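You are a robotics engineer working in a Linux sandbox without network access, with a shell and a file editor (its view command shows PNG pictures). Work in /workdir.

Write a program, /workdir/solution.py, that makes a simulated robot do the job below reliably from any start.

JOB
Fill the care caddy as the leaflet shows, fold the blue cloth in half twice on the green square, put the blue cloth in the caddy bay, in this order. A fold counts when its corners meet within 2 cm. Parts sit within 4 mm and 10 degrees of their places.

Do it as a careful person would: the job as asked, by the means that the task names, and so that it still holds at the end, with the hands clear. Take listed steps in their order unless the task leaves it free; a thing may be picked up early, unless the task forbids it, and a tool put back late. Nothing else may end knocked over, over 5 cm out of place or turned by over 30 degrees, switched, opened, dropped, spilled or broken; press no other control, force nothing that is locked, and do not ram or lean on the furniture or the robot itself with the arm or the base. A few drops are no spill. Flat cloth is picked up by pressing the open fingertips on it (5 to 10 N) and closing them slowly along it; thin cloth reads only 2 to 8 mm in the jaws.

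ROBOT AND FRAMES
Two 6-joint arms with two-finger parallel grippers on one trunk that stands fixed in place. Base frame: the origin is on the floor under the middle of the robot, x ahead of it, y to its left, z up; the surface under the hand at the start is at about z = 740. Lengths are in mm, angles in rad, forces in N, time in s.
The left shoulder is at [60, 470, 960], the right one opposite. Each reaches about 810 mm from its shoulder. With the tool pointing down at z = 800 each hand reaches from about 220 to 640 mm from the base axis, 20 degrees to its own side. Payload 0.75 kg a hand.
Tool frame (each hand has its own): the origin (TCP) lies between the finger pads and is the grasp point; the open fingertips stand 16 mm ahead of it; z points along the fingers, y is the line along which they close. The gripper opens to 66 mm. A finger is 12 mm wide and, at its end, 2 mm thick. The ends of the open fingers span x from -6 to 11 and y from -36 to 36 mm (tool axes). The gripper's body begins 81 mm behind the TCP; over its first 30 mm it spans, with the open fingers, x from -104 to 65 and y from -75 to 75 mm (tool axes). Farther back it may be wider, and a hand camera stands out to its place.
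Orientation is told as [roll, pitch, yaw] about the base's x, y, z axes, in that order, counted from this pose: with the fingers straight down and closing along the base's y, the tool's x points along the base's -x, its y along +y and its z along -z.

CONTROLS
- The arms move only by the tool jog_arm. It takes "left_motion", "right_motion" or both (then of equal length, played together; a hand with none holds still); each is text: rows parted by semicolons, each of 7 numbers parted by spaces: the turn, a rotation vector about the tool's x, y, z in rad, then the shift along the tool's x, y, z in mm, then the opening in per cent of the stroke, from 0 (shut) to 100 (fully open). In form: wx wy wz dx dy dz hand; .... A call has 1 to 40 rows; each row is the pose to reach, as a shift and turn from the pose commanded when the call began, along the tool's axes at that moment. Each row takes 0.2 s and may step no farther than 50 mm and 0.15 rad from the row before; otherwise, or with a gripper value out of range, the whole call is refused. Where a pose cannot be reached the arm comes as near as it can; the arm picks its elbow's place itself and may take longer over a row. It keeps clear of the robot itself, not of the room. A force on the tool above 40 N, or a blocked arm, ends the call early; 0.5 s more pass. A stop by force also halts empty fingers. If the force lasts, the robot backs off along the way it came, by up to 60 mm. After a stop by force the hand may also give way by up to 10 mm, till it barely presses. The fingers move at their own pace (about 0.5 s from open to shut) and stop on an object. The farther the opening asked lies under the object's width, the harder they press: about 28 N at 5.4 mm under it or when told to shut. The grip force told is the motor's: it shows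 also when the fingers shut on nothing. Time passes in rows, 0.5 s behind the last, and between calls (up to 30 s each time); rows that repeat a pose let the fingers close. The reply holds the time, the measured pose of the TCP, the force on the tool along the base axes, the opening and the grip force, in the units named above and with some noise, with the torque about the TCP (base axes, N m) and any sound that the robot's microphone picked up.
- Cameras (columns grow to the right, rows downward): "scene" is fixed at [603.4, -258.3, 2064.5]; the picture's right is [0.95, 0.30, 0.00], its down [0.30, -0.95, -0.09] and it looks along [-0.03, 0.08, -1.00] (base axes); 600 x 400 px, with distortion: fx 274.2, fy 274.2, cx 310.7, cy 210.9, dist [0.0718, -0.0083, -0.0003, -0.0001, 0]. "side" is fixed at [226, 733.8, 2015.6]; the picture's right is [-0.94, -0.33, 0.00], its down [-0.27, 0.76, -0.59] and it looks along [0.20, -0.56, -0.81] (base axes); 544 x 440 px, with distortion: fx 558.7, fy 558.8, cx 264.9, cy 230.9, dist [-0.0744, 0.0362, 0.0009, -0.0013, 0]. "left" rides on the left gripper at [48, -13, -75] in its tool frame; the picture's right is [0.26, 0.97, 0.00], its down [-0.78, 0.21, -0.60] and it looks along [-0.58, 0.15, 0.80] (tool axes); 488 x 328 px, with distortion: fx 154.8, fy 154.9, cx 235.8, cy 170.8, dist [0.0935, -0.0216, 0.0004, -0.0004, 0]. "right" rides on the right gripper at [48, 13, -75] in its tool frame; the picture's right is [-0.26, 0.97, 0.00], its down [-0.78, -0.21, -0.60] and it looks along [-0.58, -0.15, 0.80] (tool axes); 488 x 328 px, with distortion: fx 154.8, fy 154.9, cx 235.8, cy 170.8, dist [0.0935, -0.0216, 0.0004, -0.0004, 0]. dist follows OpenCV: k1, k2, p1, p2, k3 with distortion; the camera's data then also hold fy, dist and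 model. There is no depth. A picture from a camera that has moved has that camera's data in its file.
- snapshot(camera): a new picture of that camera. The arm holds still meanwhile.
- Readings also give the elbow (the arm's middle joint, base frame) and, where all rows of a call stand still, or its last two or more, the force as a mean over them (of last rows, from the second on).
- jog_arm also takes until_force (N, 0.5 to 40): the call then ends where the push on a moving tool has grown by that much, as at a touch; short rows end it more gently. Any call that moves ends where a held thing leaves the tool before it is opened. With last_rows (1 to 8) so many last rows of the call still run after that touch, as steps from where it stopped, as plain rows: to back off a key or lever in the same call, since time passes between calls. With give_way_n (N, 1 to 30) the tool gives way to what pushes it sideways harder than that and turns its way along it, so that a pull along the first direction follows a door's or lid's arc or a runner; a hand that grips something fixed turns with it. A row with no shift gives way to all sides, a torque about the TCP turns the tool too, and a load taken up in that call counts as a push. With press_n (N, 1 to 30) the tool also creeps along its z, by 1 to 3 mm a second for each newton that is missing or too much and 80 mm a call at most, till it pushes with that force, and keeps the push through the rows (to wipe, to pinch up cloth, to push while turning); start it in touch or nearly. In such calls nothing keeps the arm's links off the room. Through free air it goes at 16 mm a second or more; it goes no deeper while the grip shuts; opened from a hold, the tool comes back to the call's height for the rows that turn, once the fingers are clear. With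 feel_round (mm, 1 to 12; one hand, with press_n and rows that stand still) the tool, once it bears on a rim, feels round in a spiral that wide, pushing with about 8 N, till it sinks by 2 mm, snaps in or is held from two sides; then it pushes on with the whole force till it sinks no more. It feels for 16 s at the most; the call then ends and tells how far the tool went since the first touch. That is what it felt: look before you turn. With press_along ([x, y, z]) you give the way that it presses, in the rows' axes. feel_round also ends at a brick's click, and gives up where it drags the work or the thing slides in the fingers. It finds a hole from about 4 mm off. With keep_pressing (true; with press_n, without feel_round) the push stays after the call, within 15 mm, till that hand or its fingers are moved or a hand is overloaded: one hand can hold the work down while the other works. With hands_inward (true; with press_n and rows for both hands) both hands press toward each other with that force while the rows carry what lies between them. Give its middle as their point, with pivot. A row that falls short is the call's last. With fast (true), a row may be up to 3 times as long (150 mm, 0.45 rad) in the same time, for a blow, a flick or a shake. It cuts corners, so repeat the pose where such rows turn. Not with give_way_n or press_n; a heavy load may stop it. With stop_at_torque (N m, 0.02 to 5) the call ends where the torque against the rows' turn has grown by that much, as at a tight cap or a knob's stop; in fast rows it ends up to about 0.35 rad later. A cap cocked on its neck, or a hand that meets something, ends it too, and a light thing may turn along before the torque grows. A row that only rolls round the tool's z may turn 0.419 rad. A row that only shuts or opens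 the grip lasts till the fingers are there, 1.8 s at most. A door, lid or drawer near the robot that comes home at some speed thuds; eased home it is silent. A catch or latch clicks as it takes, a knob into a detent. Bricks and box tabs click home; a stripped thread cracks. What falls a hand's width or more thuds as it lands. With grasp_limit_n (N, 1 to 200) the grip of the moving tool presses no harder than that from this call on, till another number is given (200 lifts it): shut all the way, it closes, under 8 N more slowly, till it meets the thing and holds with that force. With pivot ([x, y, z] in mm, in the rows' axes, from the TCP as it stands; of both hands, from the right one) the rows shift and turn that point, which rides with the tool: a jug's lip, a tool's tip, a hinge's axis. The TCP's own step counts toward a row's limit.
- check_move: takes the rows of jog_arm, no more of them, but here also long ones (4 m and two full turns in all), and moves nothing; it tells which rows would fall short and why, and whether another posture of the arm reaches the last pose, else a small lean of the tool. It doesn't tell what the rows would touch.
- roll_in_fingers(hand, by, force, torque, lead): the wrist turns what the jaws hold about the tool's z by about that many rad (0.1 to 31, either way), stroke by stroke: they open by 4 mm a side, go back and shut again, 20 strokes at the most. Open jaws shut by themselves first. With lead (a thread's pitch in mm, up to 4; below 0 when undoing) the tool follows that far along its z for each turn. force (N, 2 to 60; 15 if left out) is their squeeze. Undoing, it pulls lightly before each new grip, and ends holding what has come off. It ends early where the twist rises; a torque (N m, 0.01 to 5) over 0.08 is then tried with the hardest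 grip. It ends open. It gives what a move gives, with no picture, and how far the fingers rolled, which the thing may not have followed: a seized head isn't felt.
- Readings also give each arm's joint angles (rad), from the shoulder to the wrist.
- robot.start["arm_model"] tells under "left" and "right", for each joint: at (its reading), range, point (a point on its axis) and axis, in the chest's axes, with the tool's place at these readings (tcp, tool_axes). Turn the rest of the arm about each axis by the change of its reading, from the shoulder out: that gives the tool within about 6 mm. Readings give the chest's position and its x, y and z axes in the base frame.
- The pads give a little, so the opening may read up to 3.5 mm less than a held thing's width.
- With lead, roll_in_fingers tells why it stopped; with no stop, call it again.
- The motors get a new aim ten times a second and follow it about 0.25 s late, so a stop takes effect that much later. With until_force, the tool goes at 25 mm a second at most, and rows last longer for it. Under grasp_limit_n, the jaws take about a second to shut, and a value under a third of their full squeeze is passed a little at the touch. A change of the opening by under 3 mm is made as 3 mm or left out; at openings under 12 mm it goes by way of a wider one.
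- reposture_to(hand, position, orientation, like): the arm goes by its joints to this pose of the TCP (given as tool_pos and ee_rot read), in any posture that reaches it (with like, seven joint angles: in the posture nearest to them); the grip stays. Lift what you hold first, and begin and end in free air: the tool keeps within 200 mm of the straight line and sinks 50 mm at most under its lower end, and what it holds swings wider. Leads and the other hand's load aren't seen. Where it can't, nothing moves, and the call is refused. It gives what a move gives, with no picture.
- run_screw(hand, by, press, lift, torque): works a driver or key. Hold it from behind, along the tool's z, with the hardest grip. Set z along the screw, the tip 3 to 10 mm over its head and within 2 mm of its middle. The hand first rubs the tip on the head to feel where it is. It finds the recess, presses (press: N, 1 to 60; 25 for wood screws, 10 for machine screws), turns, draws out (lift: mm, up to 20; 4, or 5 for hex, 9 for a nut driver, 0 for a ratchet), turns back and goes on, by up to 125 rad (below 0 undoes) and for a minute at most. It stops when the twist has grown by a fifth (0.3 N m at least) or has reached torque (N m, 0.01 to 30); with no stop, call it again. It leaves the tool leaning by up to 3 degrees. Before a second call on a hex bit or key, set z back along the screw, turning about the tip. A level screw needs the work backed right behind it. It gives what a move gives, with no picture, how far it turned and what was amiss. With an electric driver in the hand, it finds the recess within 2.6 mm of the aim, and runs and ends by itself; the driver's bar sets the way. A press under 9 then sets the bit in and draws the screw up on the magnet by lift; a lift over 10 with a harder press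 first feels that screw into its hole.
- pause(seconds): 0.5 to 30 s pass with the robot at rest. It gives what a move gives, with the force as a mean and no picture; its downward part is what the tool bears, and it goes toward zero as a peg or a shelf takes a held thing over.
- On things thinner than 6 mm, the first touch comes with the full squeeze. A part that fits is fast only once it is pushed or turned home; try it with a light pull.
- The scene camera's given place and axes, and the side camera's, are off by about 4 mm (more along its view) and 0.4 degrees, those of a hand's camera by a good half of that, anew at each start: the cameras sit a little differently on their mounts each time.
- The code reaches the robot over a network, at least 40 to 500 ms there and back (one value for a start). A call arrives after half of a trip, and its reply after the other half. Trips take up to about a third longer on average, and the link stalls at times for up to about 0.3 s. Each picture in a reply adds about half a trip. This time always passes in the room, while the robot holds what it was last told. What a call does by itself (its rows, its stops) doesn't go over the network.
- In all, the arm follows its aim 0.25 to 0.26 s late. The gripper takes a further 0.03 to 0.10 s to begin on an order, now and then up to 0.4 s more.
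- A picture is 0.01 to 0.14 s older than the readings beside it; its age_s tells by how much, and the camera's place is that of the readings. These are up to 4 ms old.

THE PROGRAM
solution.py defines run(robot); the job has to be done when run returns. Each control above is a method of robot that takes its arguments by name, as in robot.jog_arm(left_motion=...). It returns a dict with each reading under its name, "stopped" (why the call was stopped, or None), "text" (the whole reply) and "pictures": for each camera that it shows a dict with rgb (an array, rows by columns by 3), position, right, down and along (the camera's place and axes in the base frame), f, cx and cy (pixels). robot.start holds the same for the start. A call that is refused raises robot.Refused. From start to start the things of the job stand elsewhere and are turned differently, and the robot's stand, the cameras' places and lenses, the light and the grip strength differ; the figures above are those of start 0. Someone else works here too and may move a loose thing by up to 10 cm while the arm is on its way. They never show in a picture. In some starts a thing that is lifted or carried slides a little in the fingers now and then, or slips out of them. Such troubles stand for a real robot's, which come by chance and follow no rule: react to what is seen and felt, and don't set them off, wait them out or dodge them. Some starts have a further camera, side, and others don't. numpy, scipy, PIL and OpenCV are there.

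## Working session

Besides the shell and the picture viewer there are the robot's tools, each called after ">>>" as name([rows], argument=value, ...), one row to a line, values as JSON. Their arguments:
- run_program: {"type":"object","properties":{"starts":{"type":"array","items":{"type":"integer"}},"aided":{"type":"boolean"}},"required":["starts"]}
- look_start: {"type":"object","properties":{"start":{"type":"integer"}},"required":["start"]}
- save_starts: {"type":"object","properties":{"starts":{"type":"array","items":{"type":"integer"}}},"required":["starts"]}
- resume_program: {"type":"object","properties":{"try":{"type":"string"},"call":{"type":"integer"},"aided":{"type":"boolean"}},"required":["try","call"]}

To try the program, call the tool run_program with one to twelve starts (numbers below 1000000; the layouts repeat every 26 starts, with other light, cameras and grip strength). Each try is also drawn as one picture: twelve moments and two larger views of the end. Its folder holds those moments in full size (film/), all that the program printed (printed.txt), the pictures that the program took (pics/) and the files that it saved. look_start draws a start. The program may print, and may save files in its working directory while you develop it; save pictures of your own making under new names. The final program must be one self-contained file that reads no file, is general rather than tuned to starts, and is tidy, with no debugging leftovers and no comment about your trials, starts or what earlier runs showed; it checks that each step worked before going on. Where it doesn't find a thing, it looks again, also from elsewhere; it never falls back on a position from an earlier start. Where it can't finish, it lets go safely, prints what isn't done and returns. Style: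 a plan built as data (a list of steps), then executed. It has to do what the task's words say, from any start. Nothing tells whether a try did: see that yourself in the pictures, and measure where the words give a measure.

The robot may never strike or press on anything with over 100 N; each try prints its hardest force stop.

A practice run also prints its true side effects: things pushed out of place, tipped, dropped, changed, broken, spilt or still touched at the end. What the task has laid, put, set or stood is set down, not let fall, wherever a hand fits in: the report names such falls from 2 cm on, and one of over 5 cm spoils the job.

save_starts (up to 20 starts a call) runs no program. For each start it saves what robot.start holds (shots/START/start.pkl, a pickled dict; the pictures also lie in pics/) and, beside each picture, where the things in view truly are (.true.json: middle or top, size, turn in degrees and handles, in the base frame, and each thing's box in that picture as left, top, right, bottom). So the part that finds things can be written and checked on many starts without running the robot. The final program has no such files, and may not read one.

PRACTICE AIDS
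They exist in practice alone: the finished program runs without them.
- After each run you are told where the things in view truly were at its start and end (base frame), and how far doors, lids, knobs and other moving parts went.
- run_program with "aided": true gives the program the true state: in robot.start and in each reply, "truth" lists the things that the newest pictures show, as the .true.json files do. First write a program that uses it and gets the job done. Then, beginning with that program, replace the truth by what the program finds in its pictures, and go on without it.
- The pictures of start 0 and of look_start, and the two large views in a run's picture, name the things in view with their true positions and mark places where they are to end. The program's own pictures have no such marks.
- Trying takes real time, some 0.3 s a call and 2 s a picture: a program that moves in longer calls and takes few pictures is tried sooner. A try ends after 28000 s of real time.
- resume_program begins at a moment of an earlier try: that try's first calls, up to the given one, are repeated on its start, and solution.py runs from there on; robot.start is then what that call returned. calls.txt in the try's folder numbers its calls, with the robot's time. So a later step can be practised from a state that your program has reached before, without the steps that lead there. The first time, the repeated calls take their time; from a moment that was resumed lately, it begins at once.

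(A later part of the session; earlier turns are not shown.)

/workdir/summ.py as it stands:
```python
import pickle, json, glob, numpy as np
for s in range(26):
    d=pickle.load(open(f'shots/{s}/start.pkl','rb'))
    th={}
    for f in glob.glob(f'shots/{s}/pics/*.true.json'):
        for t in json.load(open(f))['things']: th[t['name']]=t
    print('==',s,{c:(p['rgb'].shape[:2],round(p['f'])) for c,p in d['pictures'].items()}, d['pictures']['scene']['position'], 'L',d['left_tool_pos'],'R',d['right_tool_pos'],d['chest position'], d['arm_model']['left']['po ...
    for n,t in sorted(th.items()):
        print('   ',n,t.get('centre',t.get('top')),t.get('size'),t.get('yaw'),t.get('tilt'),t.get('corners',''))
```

```bash
cd /workdir; python3 -c "
import pickle,cv2,numpy as np
ims=[]
for s in range(26):
    d=pickle.load(open(f'shots/{s}/start.pkl','rb'))
    im=d['pictures']['scene']['rgb'][:,:,::-1].copy()
    im=cv2.resize(im,(600,400))
    cv2.putText(im,str(s),(5,25),0,0.9,(0,255,255),2)
    ims.append(im)
ims.append(ims[0]*0)
for k in range(3):
    cv2.imwrite(f'v/sc{k}.png',np.vstack([np.hstack(ims[k*9+i*3:k*9+i*3+3]) for i in range(3)]))
d=pickle.load(open(f'shots/0/start.pkl','rb'))
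im=d['pictures']['side']['rgb'][:,:,::-1]
cv2.imwrite('v/a.png',cv2.resize(im[120:440,0:400],None,fx=4,fy=4,interpolation=cv2.INTER_CUBIC))
"
```

```text
(no output)
```

View /workdir/v/a.png

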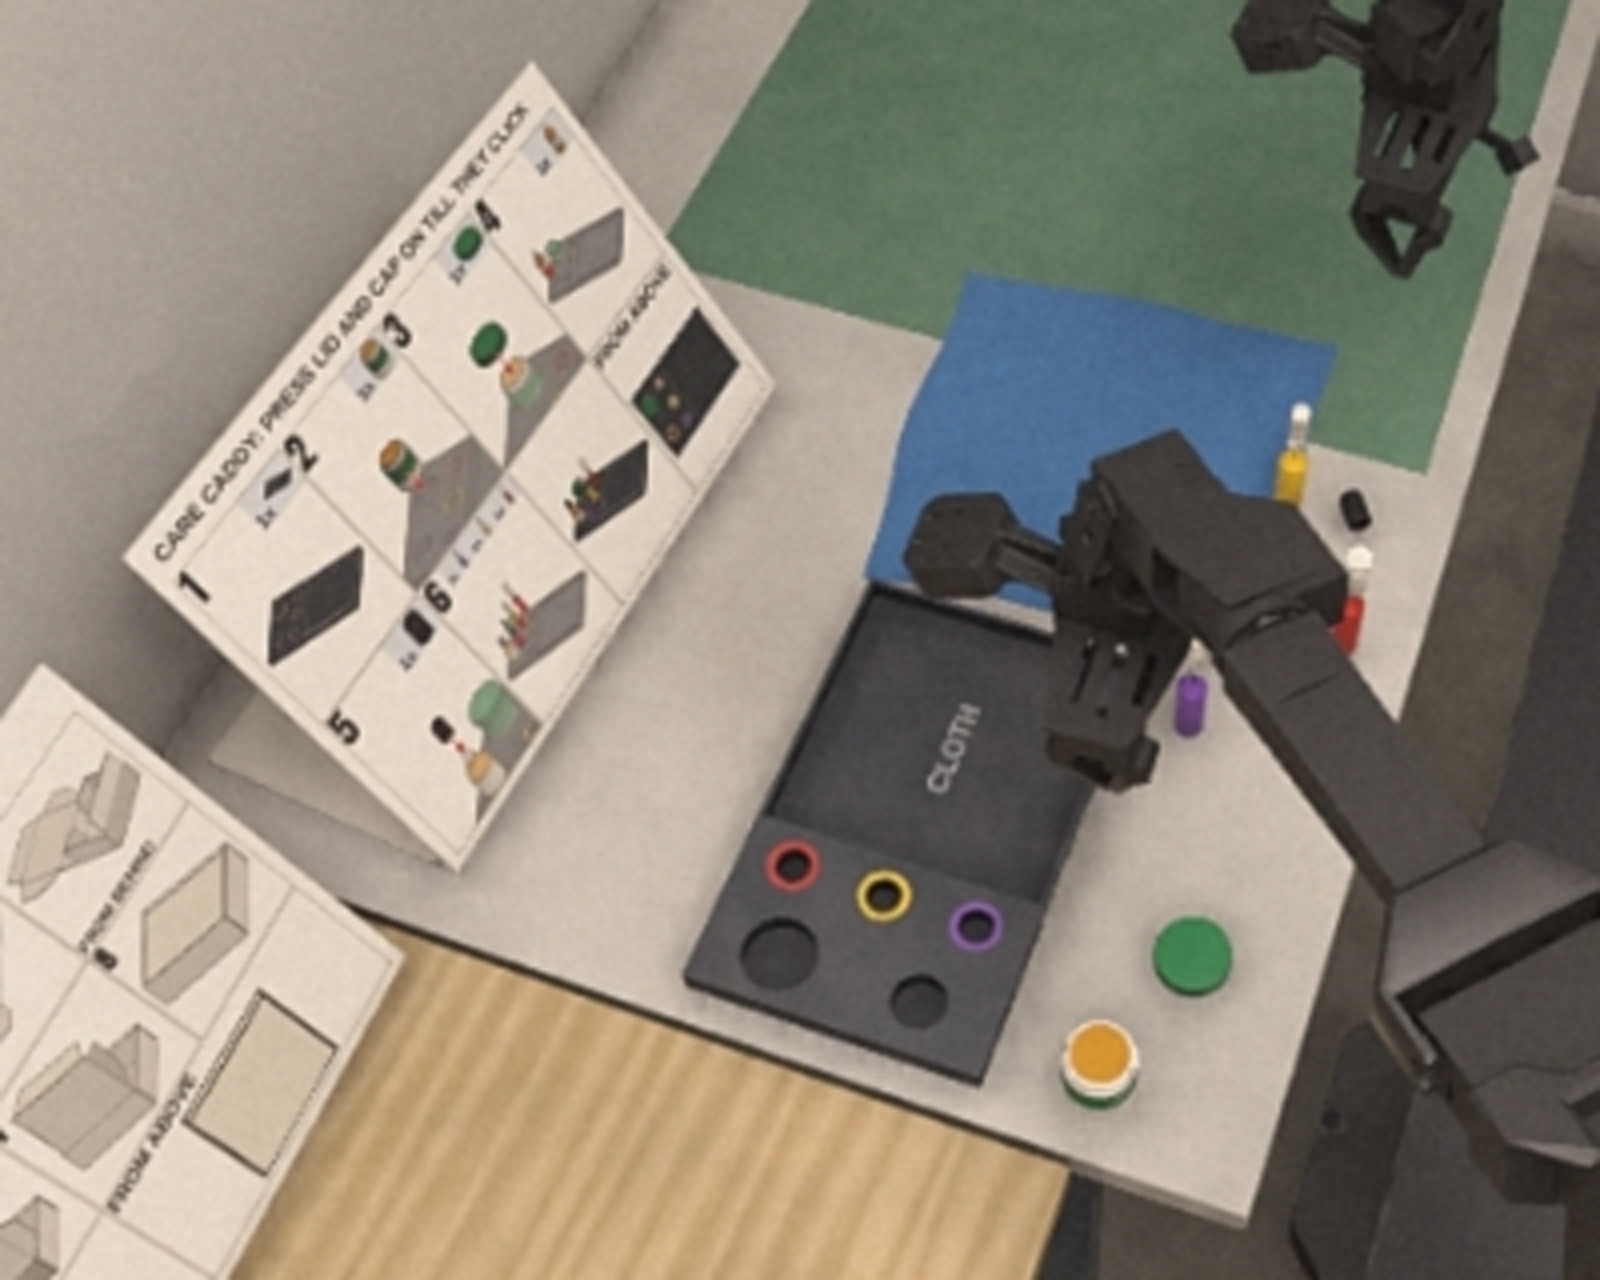

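View /workdir/v/sc0.png

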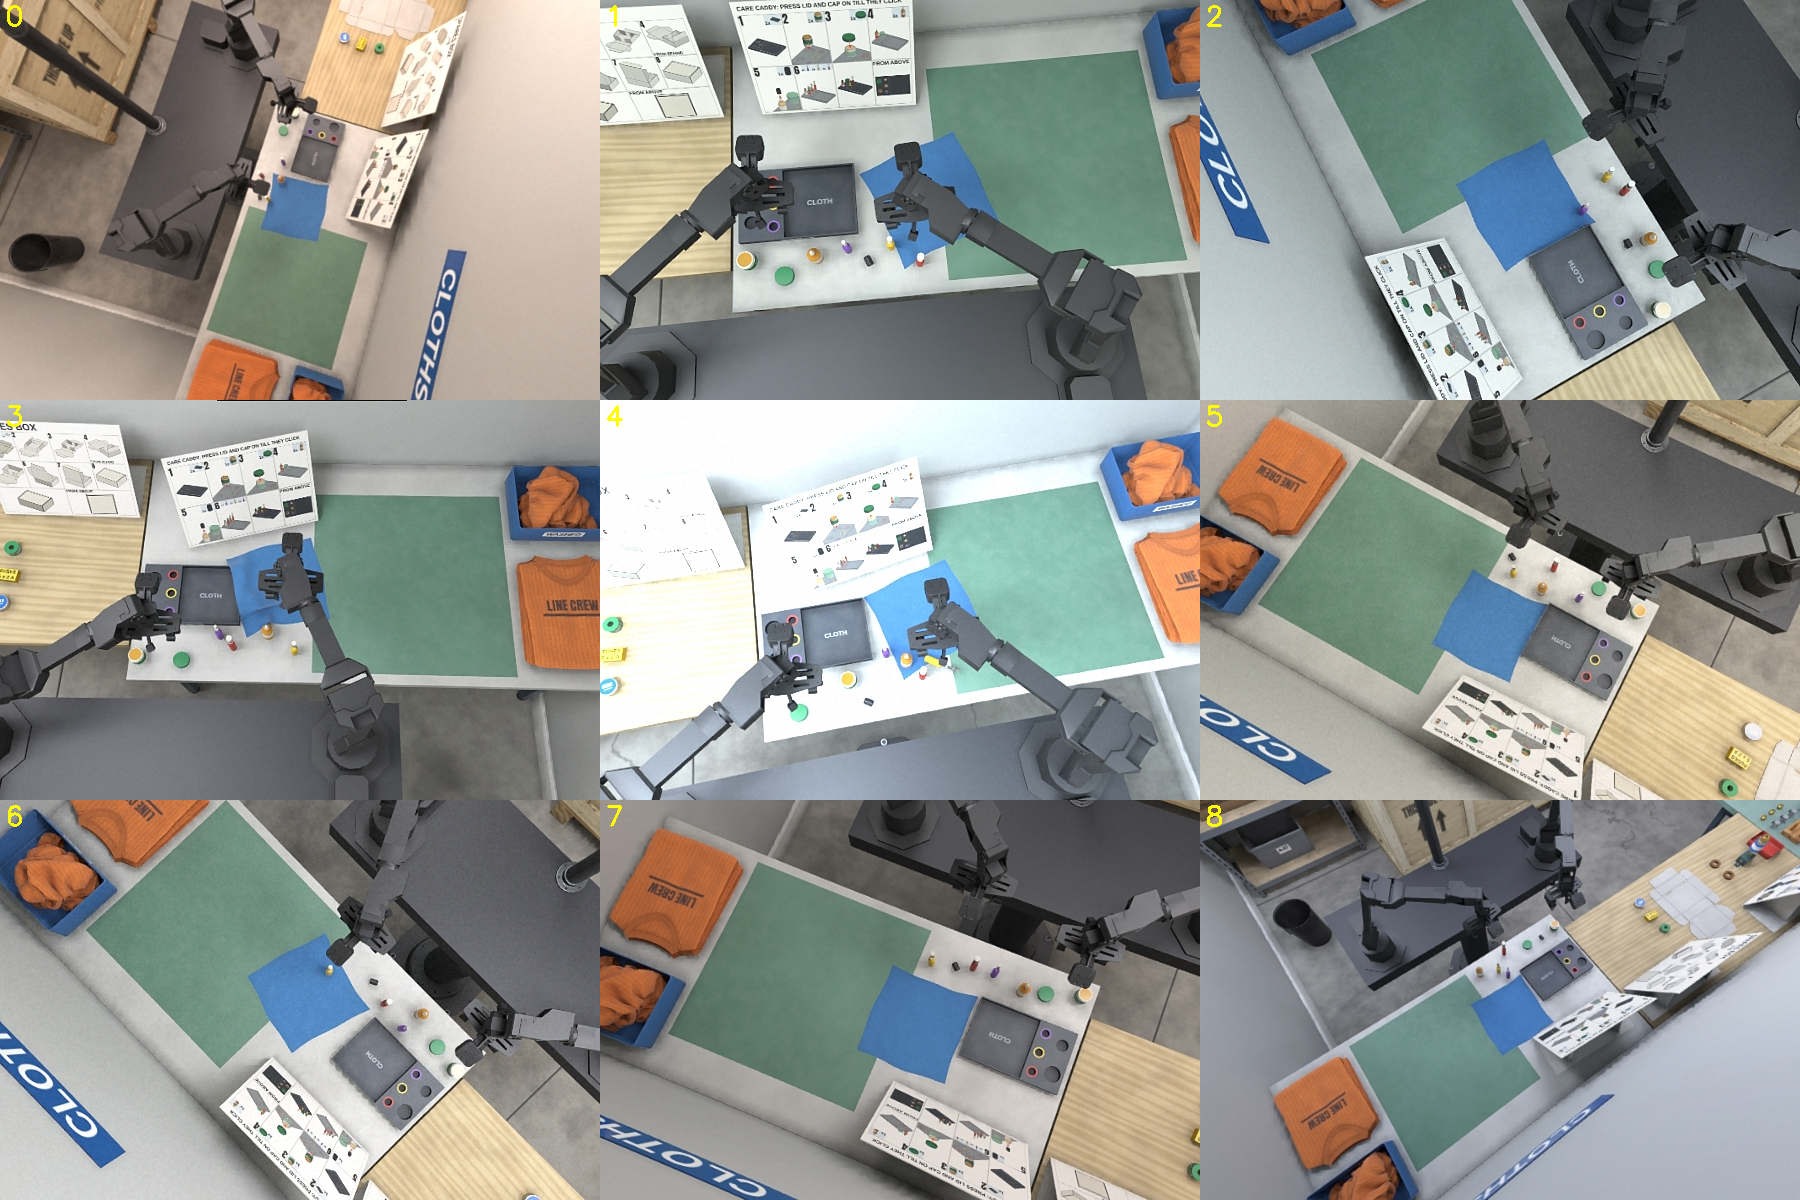

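View /workdir/v/sc1.png

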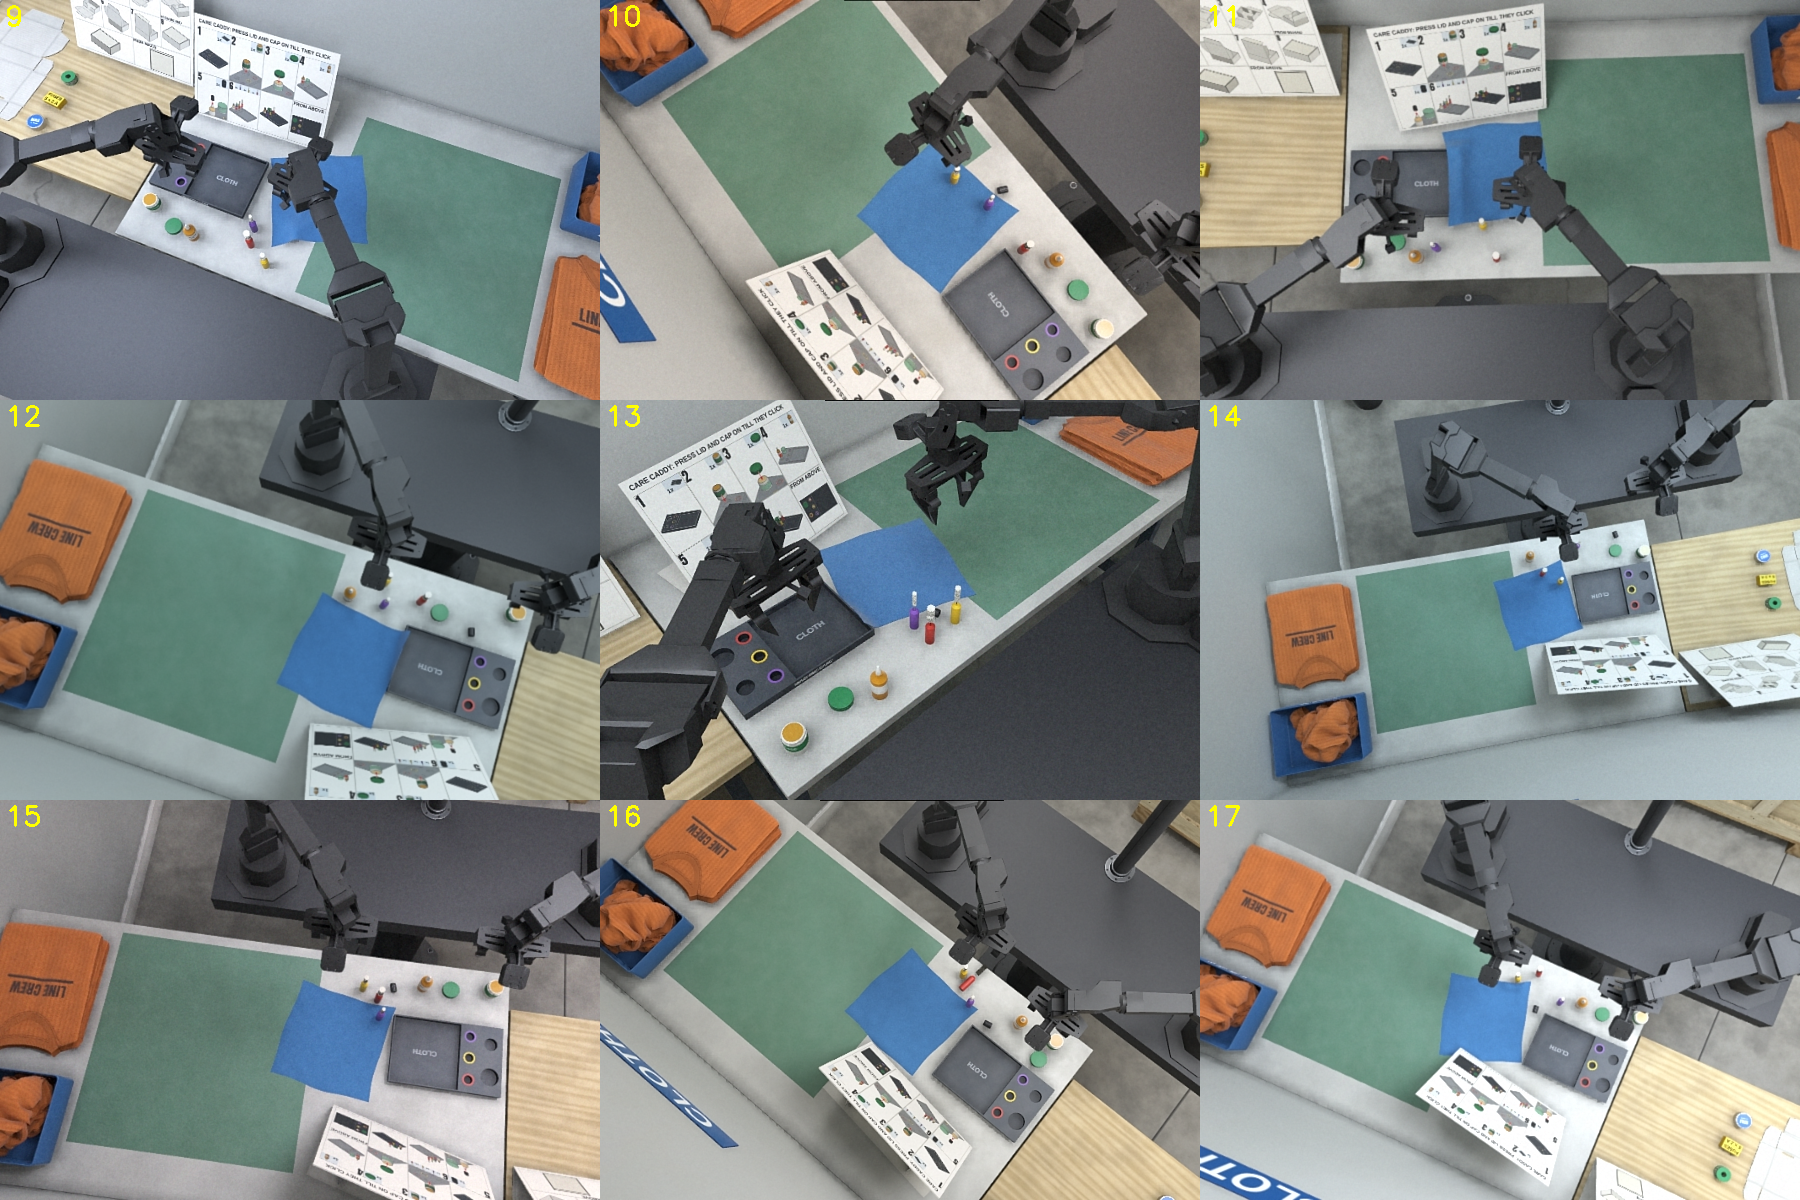

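View /workdir/v/sc2.png

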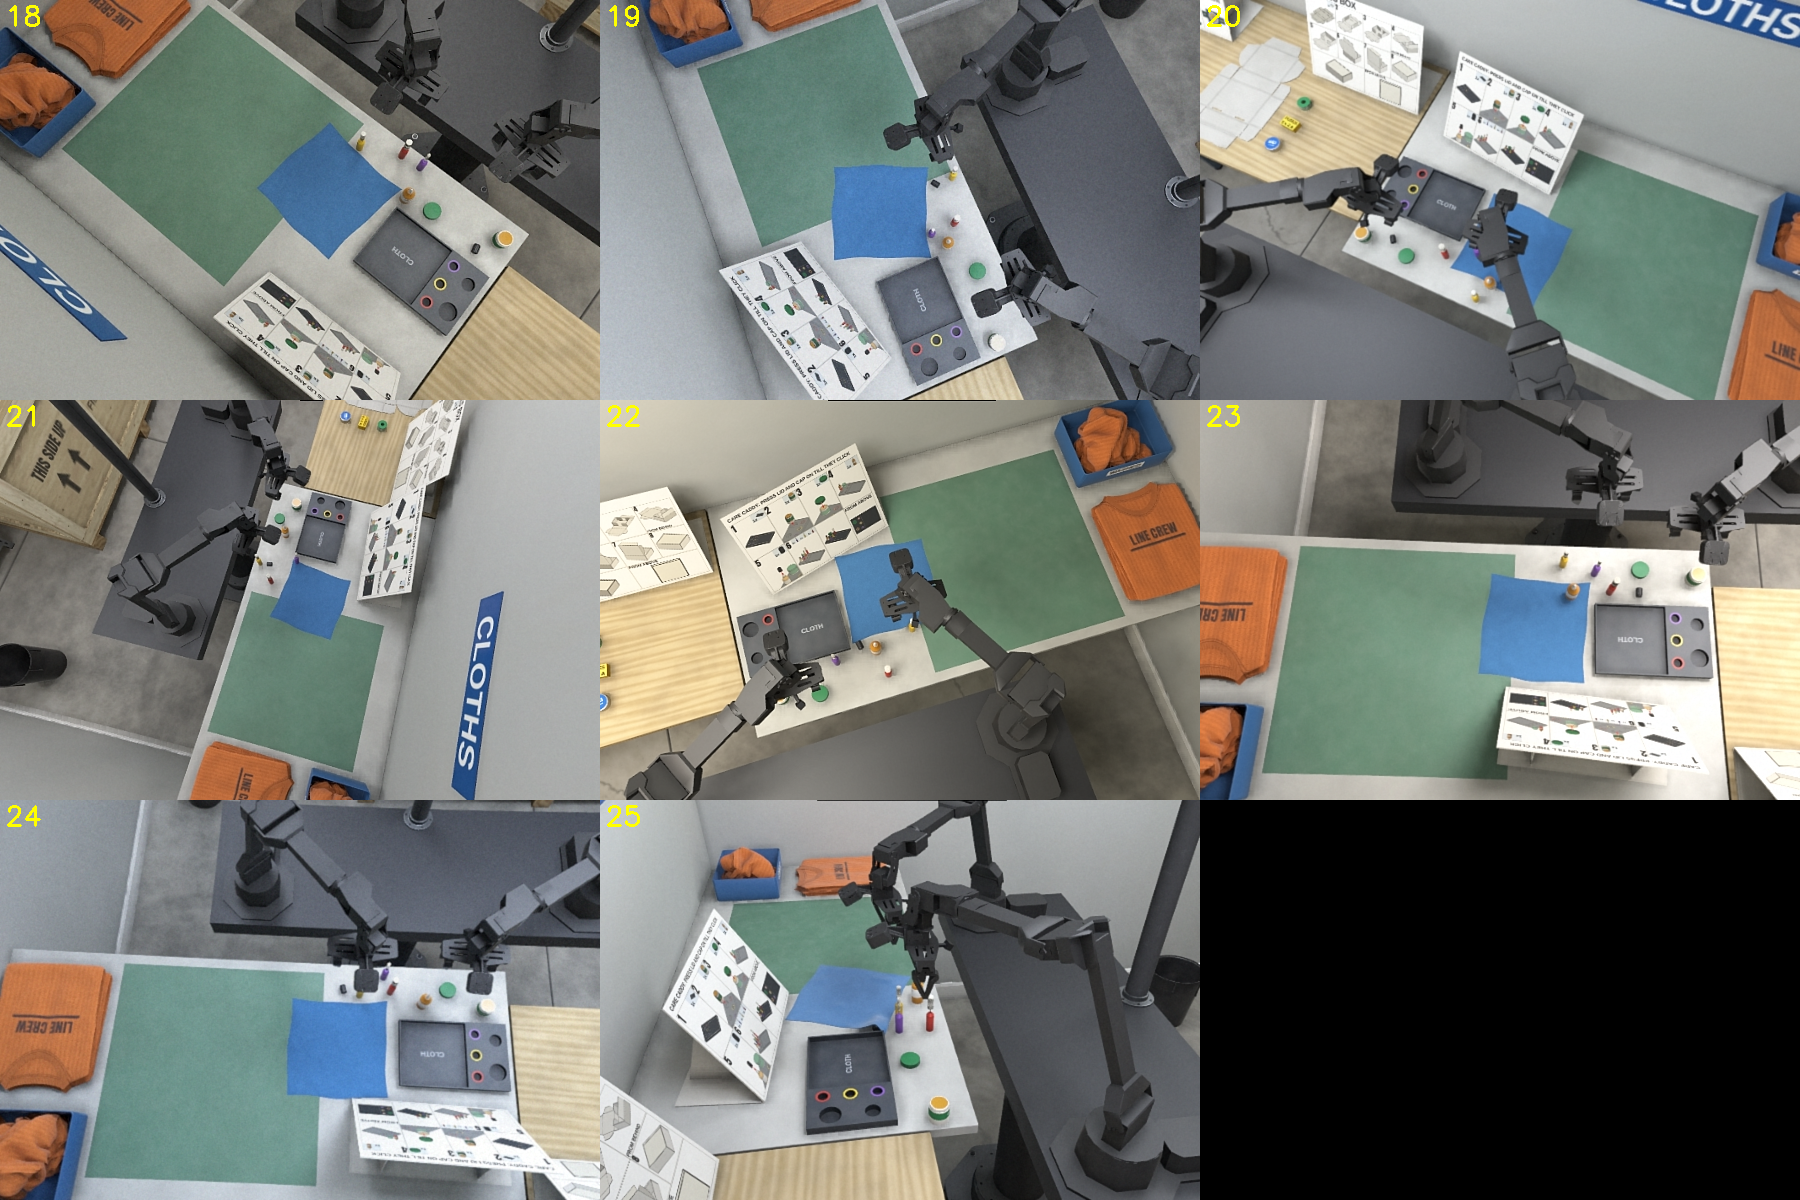

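```bash
cd /workdir; python3 summ.py | tail -n +228 | grep -v "green\|caddy bay"
```

```text
== 19 {'scene': ((400, 600), 436), 'right': ((328, 488), 155), 'left': ((328, 488), 155), 'side': ((440, 544), 459)} [ 587.3  -32.3 2019.1] L [350.4, 36.2, 1031.7] R [395.9, -340.0, 1011.7] [0.0, -0.0, 960.1] [60.0, 470.0, 0.0]
    blue cloth [571.0, -283.0, 741.0] None None None [[387.0, -355.0, 741.0], [649.0, -462.0, 741.0], [748.0, -199.0, 743.0], [485.0, -97.0, 741.0]]
    care caddy [562.0, 55.0, 750.0] [300.0, 190.0, 20.0] -90.0 0 
    grease tub [412.0, 183.0, 764.0] [44.0, 44.0, 48.0] -90.0 0 
    grease tub lid [377.0, -13.0, 746.0] [48.0, 48.0, 13.0] -131.0 0 
    oil bottle [428.0, -117.0, 785.0] [32.0, 32.0, 90.0] -178.0 0 
    oil bottle cap [388.0, -297.0, 749.0] [18.0, 18.0, 25.0] -44.0 90 
    purple nozzle brush [458.0, -160.0, 793.0] [20.0, 20.0, 107.0] -97.0 0 
    red nozzle brush [384.0, -166.0, 793.0] [20.0, 20.0, 107.0] -93.0 0 
    yellow nozzle brush [333.0, -296.0, 793.0] [20.0, 20.0, 107.0] -54.0 0 
== 20 {'scene': ((400, 600), 431), 'right': ((328, 488), 155), 'left': ((328, 488), 155), 'side': ((440, 544), 394)} [ 103.6 -357.1 2024.4] L [335.7, 107.7, 1002.0] R [367.9, -194.6, 992.1] [0.1, -0.2, 959.9] [60.0, 470.0, 0.0]
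    blue cloth [468.0, -206.0, 741.0] None None None [[316.0, -331.0, 741.0], [597.0, -352.0, 741.0], [611.0, -73.0, 743.0], [331.0, -54.0, 741.0]]
    care caddy [512.0, 105.0, 750.0] [300.0, 190.0, 20.0] -90.0 0 
    grease tub [313.0, 228.0, 764.0] [44.0, 44.0, 48.0] -77.0 0 
    grease tub lid [310.0, 83.0, 746.0] [48.0, 48.0, 13.0] 176.0 0 
    oil bottle [331.0, -190.0, 786.0] [32.0, 32.0, 90.0] -21.0 5 
    oil bottle cap [341.0, 146.0, 749.0] [18.0, 18.0, 25.0] 107.0 90 
    purple nozzle brush [403.0, -114.0, 794.0] [20.0, 20.0, 107.0] -65.0 0 
    red nozzle brush [359.0, -27.0, 793.0] [20.0, 20.0, 107.0] -119.0 0 
    yellow nozzle brush [277.0, -168.0, 793.0] [20.0, 20.0, 107.0] -77.0 0 
== 21 {'scene': ((400, 600), 297), 'right': ((328, 488), 155), 'left': ((328, 488), 155), 'side': ((440, 544), 396)} [ 610.8 -509.  2023.9] L [346.3, 67.8, 1036.3] R [312.0, -166.2, 1071.8] [-0.1, 0.1, 960.0] [60.0, 470.0, 0.0]
    blue cloth [544.0, -233.0, 741.0] None None None [[386.0, -353.0, 741.0], [668.0, -385.0, 741.0], [691.0, -106.0, 743.0], [416.0, -73.0, 741.0]]
    care caddy [512.0, 105.0, 750.0] [300.0, 190.0, 20.0] -90.0 0 
    grease tub [366.0, 170.0, 764.0] [44.0, 44.0, 48.0] -88.0 0 
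    grease tub lid [305.0, 95.0, 746.0] [48.0, 48.0, 13.0] 98.0 0 
    oil bottle [353.0, 29.0, 785.0] [32.0, 32.0, 90.0] 171.0 0 
    oil bottle cap [321.0, -127.0, 749.0] [18.0, 18.0, 25.0] 70.0 90 
    purple nozzle brush [436.0, -83.0, 795.0] [20.0, 20.0, 107.0] -61.0 0 
    red nozzle brush [350.0, -202.0, 793.0] [20.0, 20.0, 107.0] -76.0 0 
    yellow nozzle brush [278.0, -132.0, 793.0] [20.0, 20.0, 107.0] -95.0 0 
== 22 {'scene': ((400, 600), 539), 'right': ((328, 488), 155), 'left': ((328, 488), 155), 'side': ((440, 544), 567)} [  34.9 -162.8 2318.4] L [285.5, 38.0, 1065.8] R [391.3, -284.1, 1063.7] [0.2, 0.2, 960.0] [60.0, 470.0, 0.0]
    blue cloth [571.0, -254.0, 741.0] None None None [[418.0, -373.0, 741.0], [699.0, -402.0, 741.0], [714.0, -122.0, 750.0], [433.0, -103.0, 741.0]]
    care caddy [512.0, 55.0, 750.0] [300.0, 190.0, 20.0] -90.0 0 
    grease tub [336.0, 130.0, 764.0] [44.0, 44.0, 48.0] -117.0 0 
    grease tub lid [315.0, 24.0, 746.0] [48.0, 48.0, 13.0] 40.0 0 
    oil bottle [392.0, -167.0, 785.0] [32.0, 32.0, 90.0] 82.0 0 
    oil bottle cap [420.0, -123.0, 749.0] [18.0, 18.0, 25.0] 135.0 90 
    purple nozzle brush [391.0, -46.0, 793.0] [20.0, 20.0, 107.0] -90.0 0 
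    red nozzle brush [312.0, -181.0, 793.0] [20.0, 20.0, 107.0] -58.0 0 
    yellow nozzle brush [423.0, -288.0, 793.0] [20.0, 20.0, 107.0] -127.0 0 
== 23 {'scene': ((400, 600), 488), 'right': ((328, 488), 155), 'left': ((328, 488), 155), 'side': ((440, 544), 361)} [ 799.  -275.3 2029.6] L [329.3, 126.6, 1004.4] R [272.7, -94.8, 1058.2] [-0.2, -0.2, 960.1] [60.0, 470.0, 0.0]
    blue cloth [489.0, -204.0, 741.0] None None None [[337.0, -330.0, 741.0], [617.0, -351.0, 741.0], [632.0, -72.0, 743.0], [353.0, -54.0, 741.0]]
    care caddy [512.0, 105.0, 750.0] [300.0, 190.0, 20.0] -90.0 0 
    grease tub [335.0, 225.0, 764.0] [44.0, 44.0, 48.0] -89.0 0 
    grease tub lid [314.0, 82.0, 746.0] [48.0, 48.0, 13.0] -156.0 0 
    oil bottle [392.0, -108.0, 786.0] [32.0, 32.0, 90.0] -41.0 1 
    oil bottle cap [380.0, 76.0, 749.0] [18.0, 18.0, 25.0] 49.0 90 
    purple nozzle brush [327.0, -44.0, 793.0] [20.0, 20.0, 107.0] -88.0 0 
    red nozzle brush [380.0, -3.0, 793.0] [20.0, 20.0, 107.0] -87.0 0 
    yellow nozzle brush [305.0, -132.0, 793.0] [20.0, 20.0, 107.0] -64.0 0 
== 24 {'scene': ((400, 600), 458), 'right': ((328, 488), 155), 'left': ((328, 488), 155), 'side': ((440, 544), 444)} [ 791.  -286.5 2029.8] L [344.3, 74.1, 976.6] R [365.9, -199.3, 1033.2] [-0.1, -0.2, 960.0] [60.0, 470.0, 0.0]
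    blue cloth [506.0, -219.0, 741.0] None None None [[357.0, -76.0, 741.0], [363.0, -357.0, 741.0], [646.0, -356.0, 741.0], [641.0, -76.0, 743.0]]
    caddy leaflet [747.0, 32.0, 873.0] [420.0, 193.0, 265.0] -91.0 0 
    care caddy [512.0, 105.0, 750.0] [300.0, 190.0, 20.0] -90.0 0 
    grease tub [373.0, 199.0, 764.0] [44.0, 44.0, 48.0] 75.0 0 
    grease tub lid [318.0, 100.0, 746.0] [48.0, 48.0, 13.0] 104.0 0 
    oil bottle [365.0, 24.0, 785.0] [32.0, 32.0, 90.0] -178.0 0 
    oil bottle cap [329.0, -208.0, 749.0] [18.0, 18.0, 25.0] 140.0 90 
    purple nozzle brush [284.0, -88.0, 793.0] [20.0, 20.0, 107.0] -58.0 0 
    red nozzle brush [331.0, -69.0, 793.0] [20.0, 20.0, 107.0] -57.0 0 
    yellow nozzle brush [345.0, -159.0, 793.0] [20.0, 20.0, 107.0] -97.0 0 
== 25 {'scene': ((400, 600), 550), 'right': ((328, 488), 155), 'left': ((328, 488), 155), 'side': ((440, 544), 356)} [ 502.8 1038.4 1630.3] L [341.0, 91.2, 987.2] R [384.7, -158.2, 975.1] [0.1, -0.0, 960.1] [60.0, 470.0, 0.0]
    blue cloth [492.0, -232.0, 741.0] None None None [[310.0, -310.0, 741.0], [574.0, -410.0, 741.0], [668.0, -145.0, 743.0], [414.0, -48.0, 744.0]]
    caddy leaflet [776.0, -67.0, 873.0] [420.0, 193.0, 265.0] -95.0 0 
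    care caddy [512.0, 105.0, 750.0] [300.0, 190.0, 20.0] -90.0 0 
    grease tub [328.0, 246.0, 764.0] [44.0, 44.0, 48.0] -91.0 0 
    grease tub lid [364.0, 62.0, 746.0] [48.0, 48.0, 13.0] -152.0 0 
    oil bottle [310.0, -186.0, 785.0] [32.0, 32.0, 90.0] 60.0 0 
    oil bottle cap [436.0, -77.0, 749.0] [18.0, 18.0, 25.0] 179.0 90 
    purple nozzle brush [376.0, -60.0, 793.0] [20.0, 20.0, 107.0] -78.0 0 
    red nozzle brush [297.0, -56.0, 793.0] [20.0, 20.0, 107.0] -69.0 0 
    yellow nozzle brush [370.0, -108.0, 793.0] [20.0, 20.0, 107.0] -96.0 0 
```

```bash
cd /workdir; cat > solution.py <<'E'
import numpy as np, time, os, pickle, sys
from scipy.spatial.transform import Rotation as Rot
R0=np.diag([-1.,1,-1])
def pose(r,h):
    return np.array(r[h+'_tool_pos']), Rot.from_euler('xyz',r[h+'_ee_rot']).as_matrix()@R0
def aim(yaw,tilt):
    return Rot.from_euler('z',yaw,degrees=True).as_matrix()@Rot.from_euler('y',-tilt,degrees=True).as_matrix()@R0
class B:
    def __init__(s,robot):
        s.robot=robot; s.r=robot.start; s.cmd={h:pose(s.r,h) for h in('left','right')}; s.log=[]
    def move(s,h,p,R,g=100,step=35,**kw):
        p0,Ra=s.cmd[h]; d=Ra.T@(np.array(p)-p0); w=Rot.from_matrix(Ra.T@R).as_rotvec()
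        n=int(max(1,np.ceil(np.linalg.norm(d)/step),np.ceil(np.linalg.norm(w)/0.12)))
        rows=';'.join(' '.join('%.4f'%v for v in [*(w*k/n),*(d*k/n),g]) for k in list(range(1,n+1))+[n])
        t=time.time(); s.r=s.robot.jog_arm(**{h+'_motion':rows},**kw); s.cmd[h]=(np.array(p,float),R)
        pm,Rm=pose(s.r,h)
        print('move',h,np.round(p),'err',np.round(pm-p,1),np.round(np.degrees(Rot.from_matrix(Rm@R.T).as_rotvec()),1),'F',s.r[h+'_contact_force'],s.r['stopped'],list(s.r['pictures']),'clock',s.r['clock'],'wall %.1f'%(time.time()-t))
    def snap(s,c):
        t=time.time(); r=s.robot.snapshot(camera=c); print('snap',c,list(r.keys())[:30] if not s.log else '', 'wall %.1f'%(time.time()-t))
        s.log.append((c,{k:v for k,v in s.r.items() if k!='pictures'},r,s.cmd.get(c)))
def run(robot):
    print(os.getcwd(),os.listdir('.'),sys.version,os.path.exists('/workdir/summ.py'),dir(robot))
    b=B(robot)
    b.move('left',[480,60,980],aim(0,0)); print(b.r['text']); print(b.r.get('truth')); b.snap('left'); print(b.log[-1][2]['text'])
    b.move('left',[600,80,940],aim(0,30)); b.snap('left')
    b.move('left',[640,80,900],aim(0,30)); b.snap('left')
    for p,yaw,tilt in [([480,200,900],0,0),([480,200,850],-30,0),([480,200,820],-30,-20),([500,200,820],-30,20),([500,200,820],30,0),([500,200,820],-90,0),([400,150,900],-40,0),([400,100,900],-40,-20),([520,150,800],-30,40),([450,260,850],-30,0)]:
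        b.move('left',p,aim(yaw,tilt)); b.snap('left')
    b.snap('scene');b.snap('side')
    pickle.dump(b.log,open('log.pkl','wb'))
E
```

```text
(no output)
```

>>> run_program(starts=[0], aided=true)

```text
start 0: the program ran to its end; ended at 30 s after 28 calls; force stops 0; side effects: none; picture: runs/003_start0/film.png
truly, at the start (base frame, mm): grease tub middle [353.0, 278.0, 764.0], turned -93.0 degrees; oil bottle middle [391.0, -51.0, 786.0], turned -162.0 degrees; red nozzle brush middle [297.0, -61.0, 793.0], turned -71.0 degrees; yellow nozzle brush middle [362.0, -158.0, 795.0], turned -90.0 degrees; purple nozzle brush middle [375.0, 31.0, 793.0], turned -76.0 degrees; grease tub lid middle [324.0, 187.0, 746.0], turned 103.0 degrees; oil bottle cap middle [316.0, -163.0, 749.0], turned -60.0 degrees; blue cloth middle [496.0, -157.0, 741.0], its own corners [[338.0, -28.0, 741.0], [365.0, -307.0, 741.0], [647.0, -282.0, 741.0], [617.0, -3.0, 743.0]], 100% lying open; green square top [577.0, -515.0, 740.0], turned 90.0 degrees; caddy bay top [512.0, 100.0, 744.0], turned 90.0 degrees; care caddy middle [512.0, 155.0, 750.0], turned -90.0 degrees
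truly, at the end (base frame, mm): grease tub middle [353.0, 278.0, 764.0], turned -93.0 degrees; oil bottle middle [391.0, -51.0, 786.0], turned -162.0 degrees; red nozzle brush middle [297.0, -61.0, 793.0], turned -71.0 degrees; yellow nozzle brush middle [362.0, -158.0, 795.0], turned -90.0 degrees; purple nozzle brush middle [375.0, 31.0, 793.0], turned -76.0 degrees; grease tub lid middle [324.0, 187.0, 746.0], turned 103.0 degrees; oil bottle cap middle [316.0, -163.0, 749.0], turned -60.0 degrees; blue cloth middle [496.0, -157.0, 741.0], its own corners [[338.0, -28.0, 741.0], [365.0, -307.0, 741.0], [647.0, -282.0, 741.0], [617.0, -3.0, 743.0]], 100% lying open; green square top [577.0, -515.0, 740.0], turned 90.0 degrees; caddy bay top [512.0, 100.0, 744.0], turned 90.0 degrees; care caddy middle [512.0, 155.0, 750.0], turned -90.0 degrees
.0, 758.0]}, {'name': 'blue cloth', 'centre': [496.0, -157.0, 741.0], 'corners': [[338.0, -28.0, 741.0], [365.0, -307.0, 741.0], [647.0, -282.0, 741.0], [617.0, -3.0, 743.0]], 'top_z': 743.0, 'own_corners': [[338.0, -28.0, 741.0], [365.0, -307.0, 741.0], [647.0, -282.0, 741.0], [617.0, -3.0, 743.0]], 'lies_open': 1.0}, {'name': 'green square', 'top': [577.0, -515.0, 740.0], 'size': [600.0, 600.0], 'yaw': 90.0}, {'name': 'caddy bay', 'top': [512.0, 100.0, 744.0], 'size': [180.0, 180.0], 'yaw': 90.0}, {'name': 'care caddy', 'centre': [512.0, 155.0, 750.0], 'size': [300.0, 190.0, 20.0], 'yaw': -90.0, 'tilt': 0, 'foot_top_z': [740.0, 760.0]}, {'name': 'caddy leaflet', 'centre': [850.0, 68.0, 873.0], 'size': [420.0, 193.0, 265.0], 'yaw': -95.0, 'tilt': 0, 'foot_top_z': [740.0, 1005.0]}]
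snap left ['stopped', 'text', 'taken', 'truth', 'pictures'] wall 0.9
taken
move left [600  80 940] err [-18.1  20.3  -3.3] [ 0.5  1.  -0.3] F [3.3, -3.1, -0.3] None [] clock 3.6 wall 0.9
snap left  wall 0.8
move left [640  80 900] err [-16.4  19.7   2.4] [ 0.   0.3 -0.1] F [-8.0, 6.4, 1.1] None [] clock 4.9 wall 0.6
snap left  wall 0.7
move left [480 200 900] err [-17.1  19.2  -5.4] [ 0.3  0.7 -0.1] F [10.3, -6.2, -4.1] None [] clock 7.2 wall 1.3
snap left  wall 0.7
move left [480 200 850] err [-15.6  18.    8.2] [-0.6 -0.4 -0. ] F [2.2, -1.9, 4.1] None [] clock 9.1 wall 0.9
snap left  wall 0.6
move left [480 200 820] err [-18.2  18.6   3.9] [-0.2 -0.2 -0.2] F [-15.1, 9.7, 1.4] None [] clock 10.6 wall 0.7
snap left  wall 0.9
move left [500 200 820] err [-17.8  17.9  -5.1] [ 0.5  1.  -0.2] F [10.5, -6.6, -4.7] None [] clock 12.8 wall 1.0
snap left  wall 0.7
move left [500 200 820] err [-17.9  19.    4.9] [ 0.  -0.3 -0.5] F [-12.2, 7.2, 0.9] None [] clock 15.7 wall 1.3
snap left  wall 1.1
move left [500 200 820] err [-16.8  18.7   4.4] [-0.1  0.2  0.2] F [-11.6, 6.2, 0.3] None [] clock 20.2 wall 1.9
snap left  wall 0.8
move left [400 150 900] err [-14.6  17.2  -2.5] [ 0.2  0.5 -0.5] F [10.8, -9.9, -3.1] None [] clock 22.8 wall 1.0
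snap left  wall 0.9
move left [400 100 900] err [-16.2  20.9   4.9] [ 0.1 -0.2 -0. ] F [-13.7, 14.5, -1.9] None [] clock 24.3 wall 0.7
snap left  wall 0.6
move left [520 150 800] err [-18.   14.8  11. ] [0.4 1.4 0.2] F [1.2, -2.4, 2.5] None [] clock 26.8 wall 1.1
snap left  wall 0.7
move left [450 260 850] err [-22.9  20.    0.4] [ 1.3  2.8 -0.1] F [0.0, -0.4, -8.2] None [] clock 29.1 wall 1.0
snap left  wall 0.9
snap scene  wall 0.6
snap side  wall 0.7
```

```bash
cd /workdir; ls -R runs/003_start0 | head -70; cut -c1-900 runs/003_start0/printed.txt | head -24; head -5 runs/003_start0/calls.txt | cut -c1-300; cat runs/003_start0/pics/*004*.json | head -3
```

```text
runs/003_start0:
calls.txt
film
film.png
log.pkl
pics
printed.txt
solution.py

runs/003_start0/film:
00_0s.png
01_5s.png
02_5s.png
03_11s.png
04_16s.png
05_16s.png
06_23s.png
07_23s.png
08_29s.png
09_29s.png
10_29s.png
11_30s.png

runs/003_start0/pics:
000_left.json
000_left.png
000_right.json
000_right.png
000_scene.json
000_scene.png
000_side.json
000_side.png
002_left.json
002_left.png
004_left.json
004_left.png
006_left.json
006_left.png
009_left.json
009_left.png
011_left.json
011_left.png
014_left.json
014_left.png
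016_left.json
016_left.png
019_left.json
019_left.png
021_left.json
021_left.png
024_left.json
024_left.png
026_left.json
026_left.png
028_left.json
028_left.png
031_left.json
031_left.png
032_scene.json
032_scene.png
033_side.json
033_side.png
/workdir/runs/003_start0 ['.link', 'solution.py', 'printed.txt', 'pics'] 3.13.15 (main, Aug  5 2026, 12:25:43) [GCC 15.3.0] True ['Refused', '__class__', '__delattr__', '__dict__', '__dir__', '__doc__', '__eq__', '__firstlineno__', '__format__', '__ge__', '__getattr__', '__getattribute__', '__getstate__', '__gt__', '__hash__', '__init__', '__init_subclass__', '__le__', '__lt__', '__module__', '__ne__', '__new__', '__reduce__', '__reduce_ex__', '__repr__', '__setattr__', '__sizeof__', '__static_attributes__', '__str__', '__subclasshook__', '__weakref__', '_answer', '_n', 'start']
move left [480  60 980] err [-14.2  21.    5. ] [0.  0.1 0. ] F [-7.7, 7.9, -1.7] None [] clock 1.7 wall 0.8
clock: 1.7
left_tool_pos: [465.8, 81.0, 985.0]
left_ee_rot: [0.0, 0.002, 0.0]
left_contact_force: [-7.7, 7.9, -1.7]
left_torque: [-0.17, -0.28, -0.01]
left_gripper_width: 65.9
left_finger_force: 0.0
left_joint angles: [0.763, 0.956, 0.0, 0.272, 0.002, 1.915, 0.763]
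left_elbow: [262.1, 277.0, 1084.2]
left hand out of reach, approached as far as the arm can: row 5 (row 5: the arm is stretched; short by 26.0 mm and 0.0 rad)
right_tool_pos: [315.3, -158.7, 1057.1]
right_ee_rot: [-0.012, 0.009, 0.003]
right_contact_force: [1.5, 1.5, 0.7]
right_torque: [0.02, 0.11, 0.0]
right_gripper_width: 65.9
right_finger_force: 0.1
right_joint angles: [0.885, 0.157, 0.0, 1.381, 0.0, 1.62, 0.88]
right_elbow: [127.0, -388.0, 1247.1]
left joints allow a turn about the tool's z of: [3.665, -2.269]
chest position: [-0.1, 0.2, 960.1]
chest axes: [[1.0, 0.0, 0.0], [0.0, 1.0, 0.0], [0.0, 0.0, 1.0]]
[{'name': 'grease tub', 'centre': [353.0, 278.0, 764.0], 'size': [44.0, 44.0, 48.0], 'yaw': -93.0, 'tilt': 0, 'foot_top_z': [740.0, 788.0]}, {'name': 'oil bottle', 'centre': [391.0, -51.0, 786.0], 'size': [32.0, 32.0, 90.0], 'yaw': -162.0, 'tilt': 2, 'foot_top_z': [741.0, 832.0]}, {'name': 'red nozzle brush', 'centre': [297.0, -61.0, 793.0], 'size': [20.0, 20.0, 107.0], 'yaw': -71.0, 'tilt': 0, 'foot_top_z': [740.0, 847.0]}, {'name': 'yellow nozzle brush', 'centre': [362.0, -158.0, 795.0], 'size': [20.0, 20.0, 107.0], 'yaw': -90.0, 'tilt': 0, 'foot_top_z': [742.0, 849.0]}, {'name': 'purple nozzle brush', 'centre': [375.0, 31.0, 793.0], 'size': [20.0, 20.0, 107.0], 'yaw': -76.0, 'tilt': 0, 'foot_top_z': [740.0, 847.0]}, {'name': 'grease tub lid', 'centre': [324.0, 187.0, 746.0], 'size': [48.0, 48.0, 13.0], 'yaw': 103.0, 'tilt': 0, 'foot_top_z': [740.0, 753.0]}, {'name': 'oil bottle cap', 
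1 1.7 s jog_arm
2 1.7 s snapshot
3 3.6 s jog_arm
4 3.7 s snapshot
5 4.9 s jog_arm
{"position": [504.4, 88.2, 979.5], "right": [-0.2201, 0.9684, -0.1168], "down": [0.3893, 0.197, 0.8998], "along": [0.8944, 0.1526, -0.4204], "f": 154.8, "cx": 235.8, "cy": 170.8, "fy": 154.9, "dist": [0.0935, -0.0216, 0.0004, -0.0004, 0], "model": "radial", "age_s": 0.118}
```

```bash
cd /workdir; cat > mont.py <<'E'
import sys,cv2,numpy as np,os
# mont.py out cols scale files...
out,cols,sc=sys.argv[1],int(sys.argv[2]),float(sys.argv[3]); ims=[]
for f in sys.argv[4:]:
    im=cv2.imread(f); im=cv2.resize(im,None,fx=sc,fy=sc,interpolation=cv2.INTER_CUBIC if sc>=1 else cv2.INTER_AREA)
    cv2.putText(im,os.path.basename(f)[:-4],(3,14),0,0.5,(0,255,255),1); ims.append(im)
H=max(i.shape[0] for i in ims);W=max(i.shape[1] for i in ims)
ims=[cv2.copyMakeBorder(i,0,H-i.shape[0],0,W-i.shape[1],0) for i in ims]
while len(ims)%cols: ims.append(ims[0]*0)
cv2.imwrite(out,np.vstack([np.hstack(ims[i:i+cols]) for i in range(0,len(ims),cols)]))
E
cd runs/003_start0/pics; python3 /workdir/mont.py /workdir/v/a.png 1 3 004_left.png; python3 /workdir/mont.py /workdir/v/b.png 3 1.2 009_left.png 011_left.png 014_left.png 016_left.png 019_left.png 021_left.png 024_left.png 026_left.png 028_left.png
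```

```text
(no output)
```

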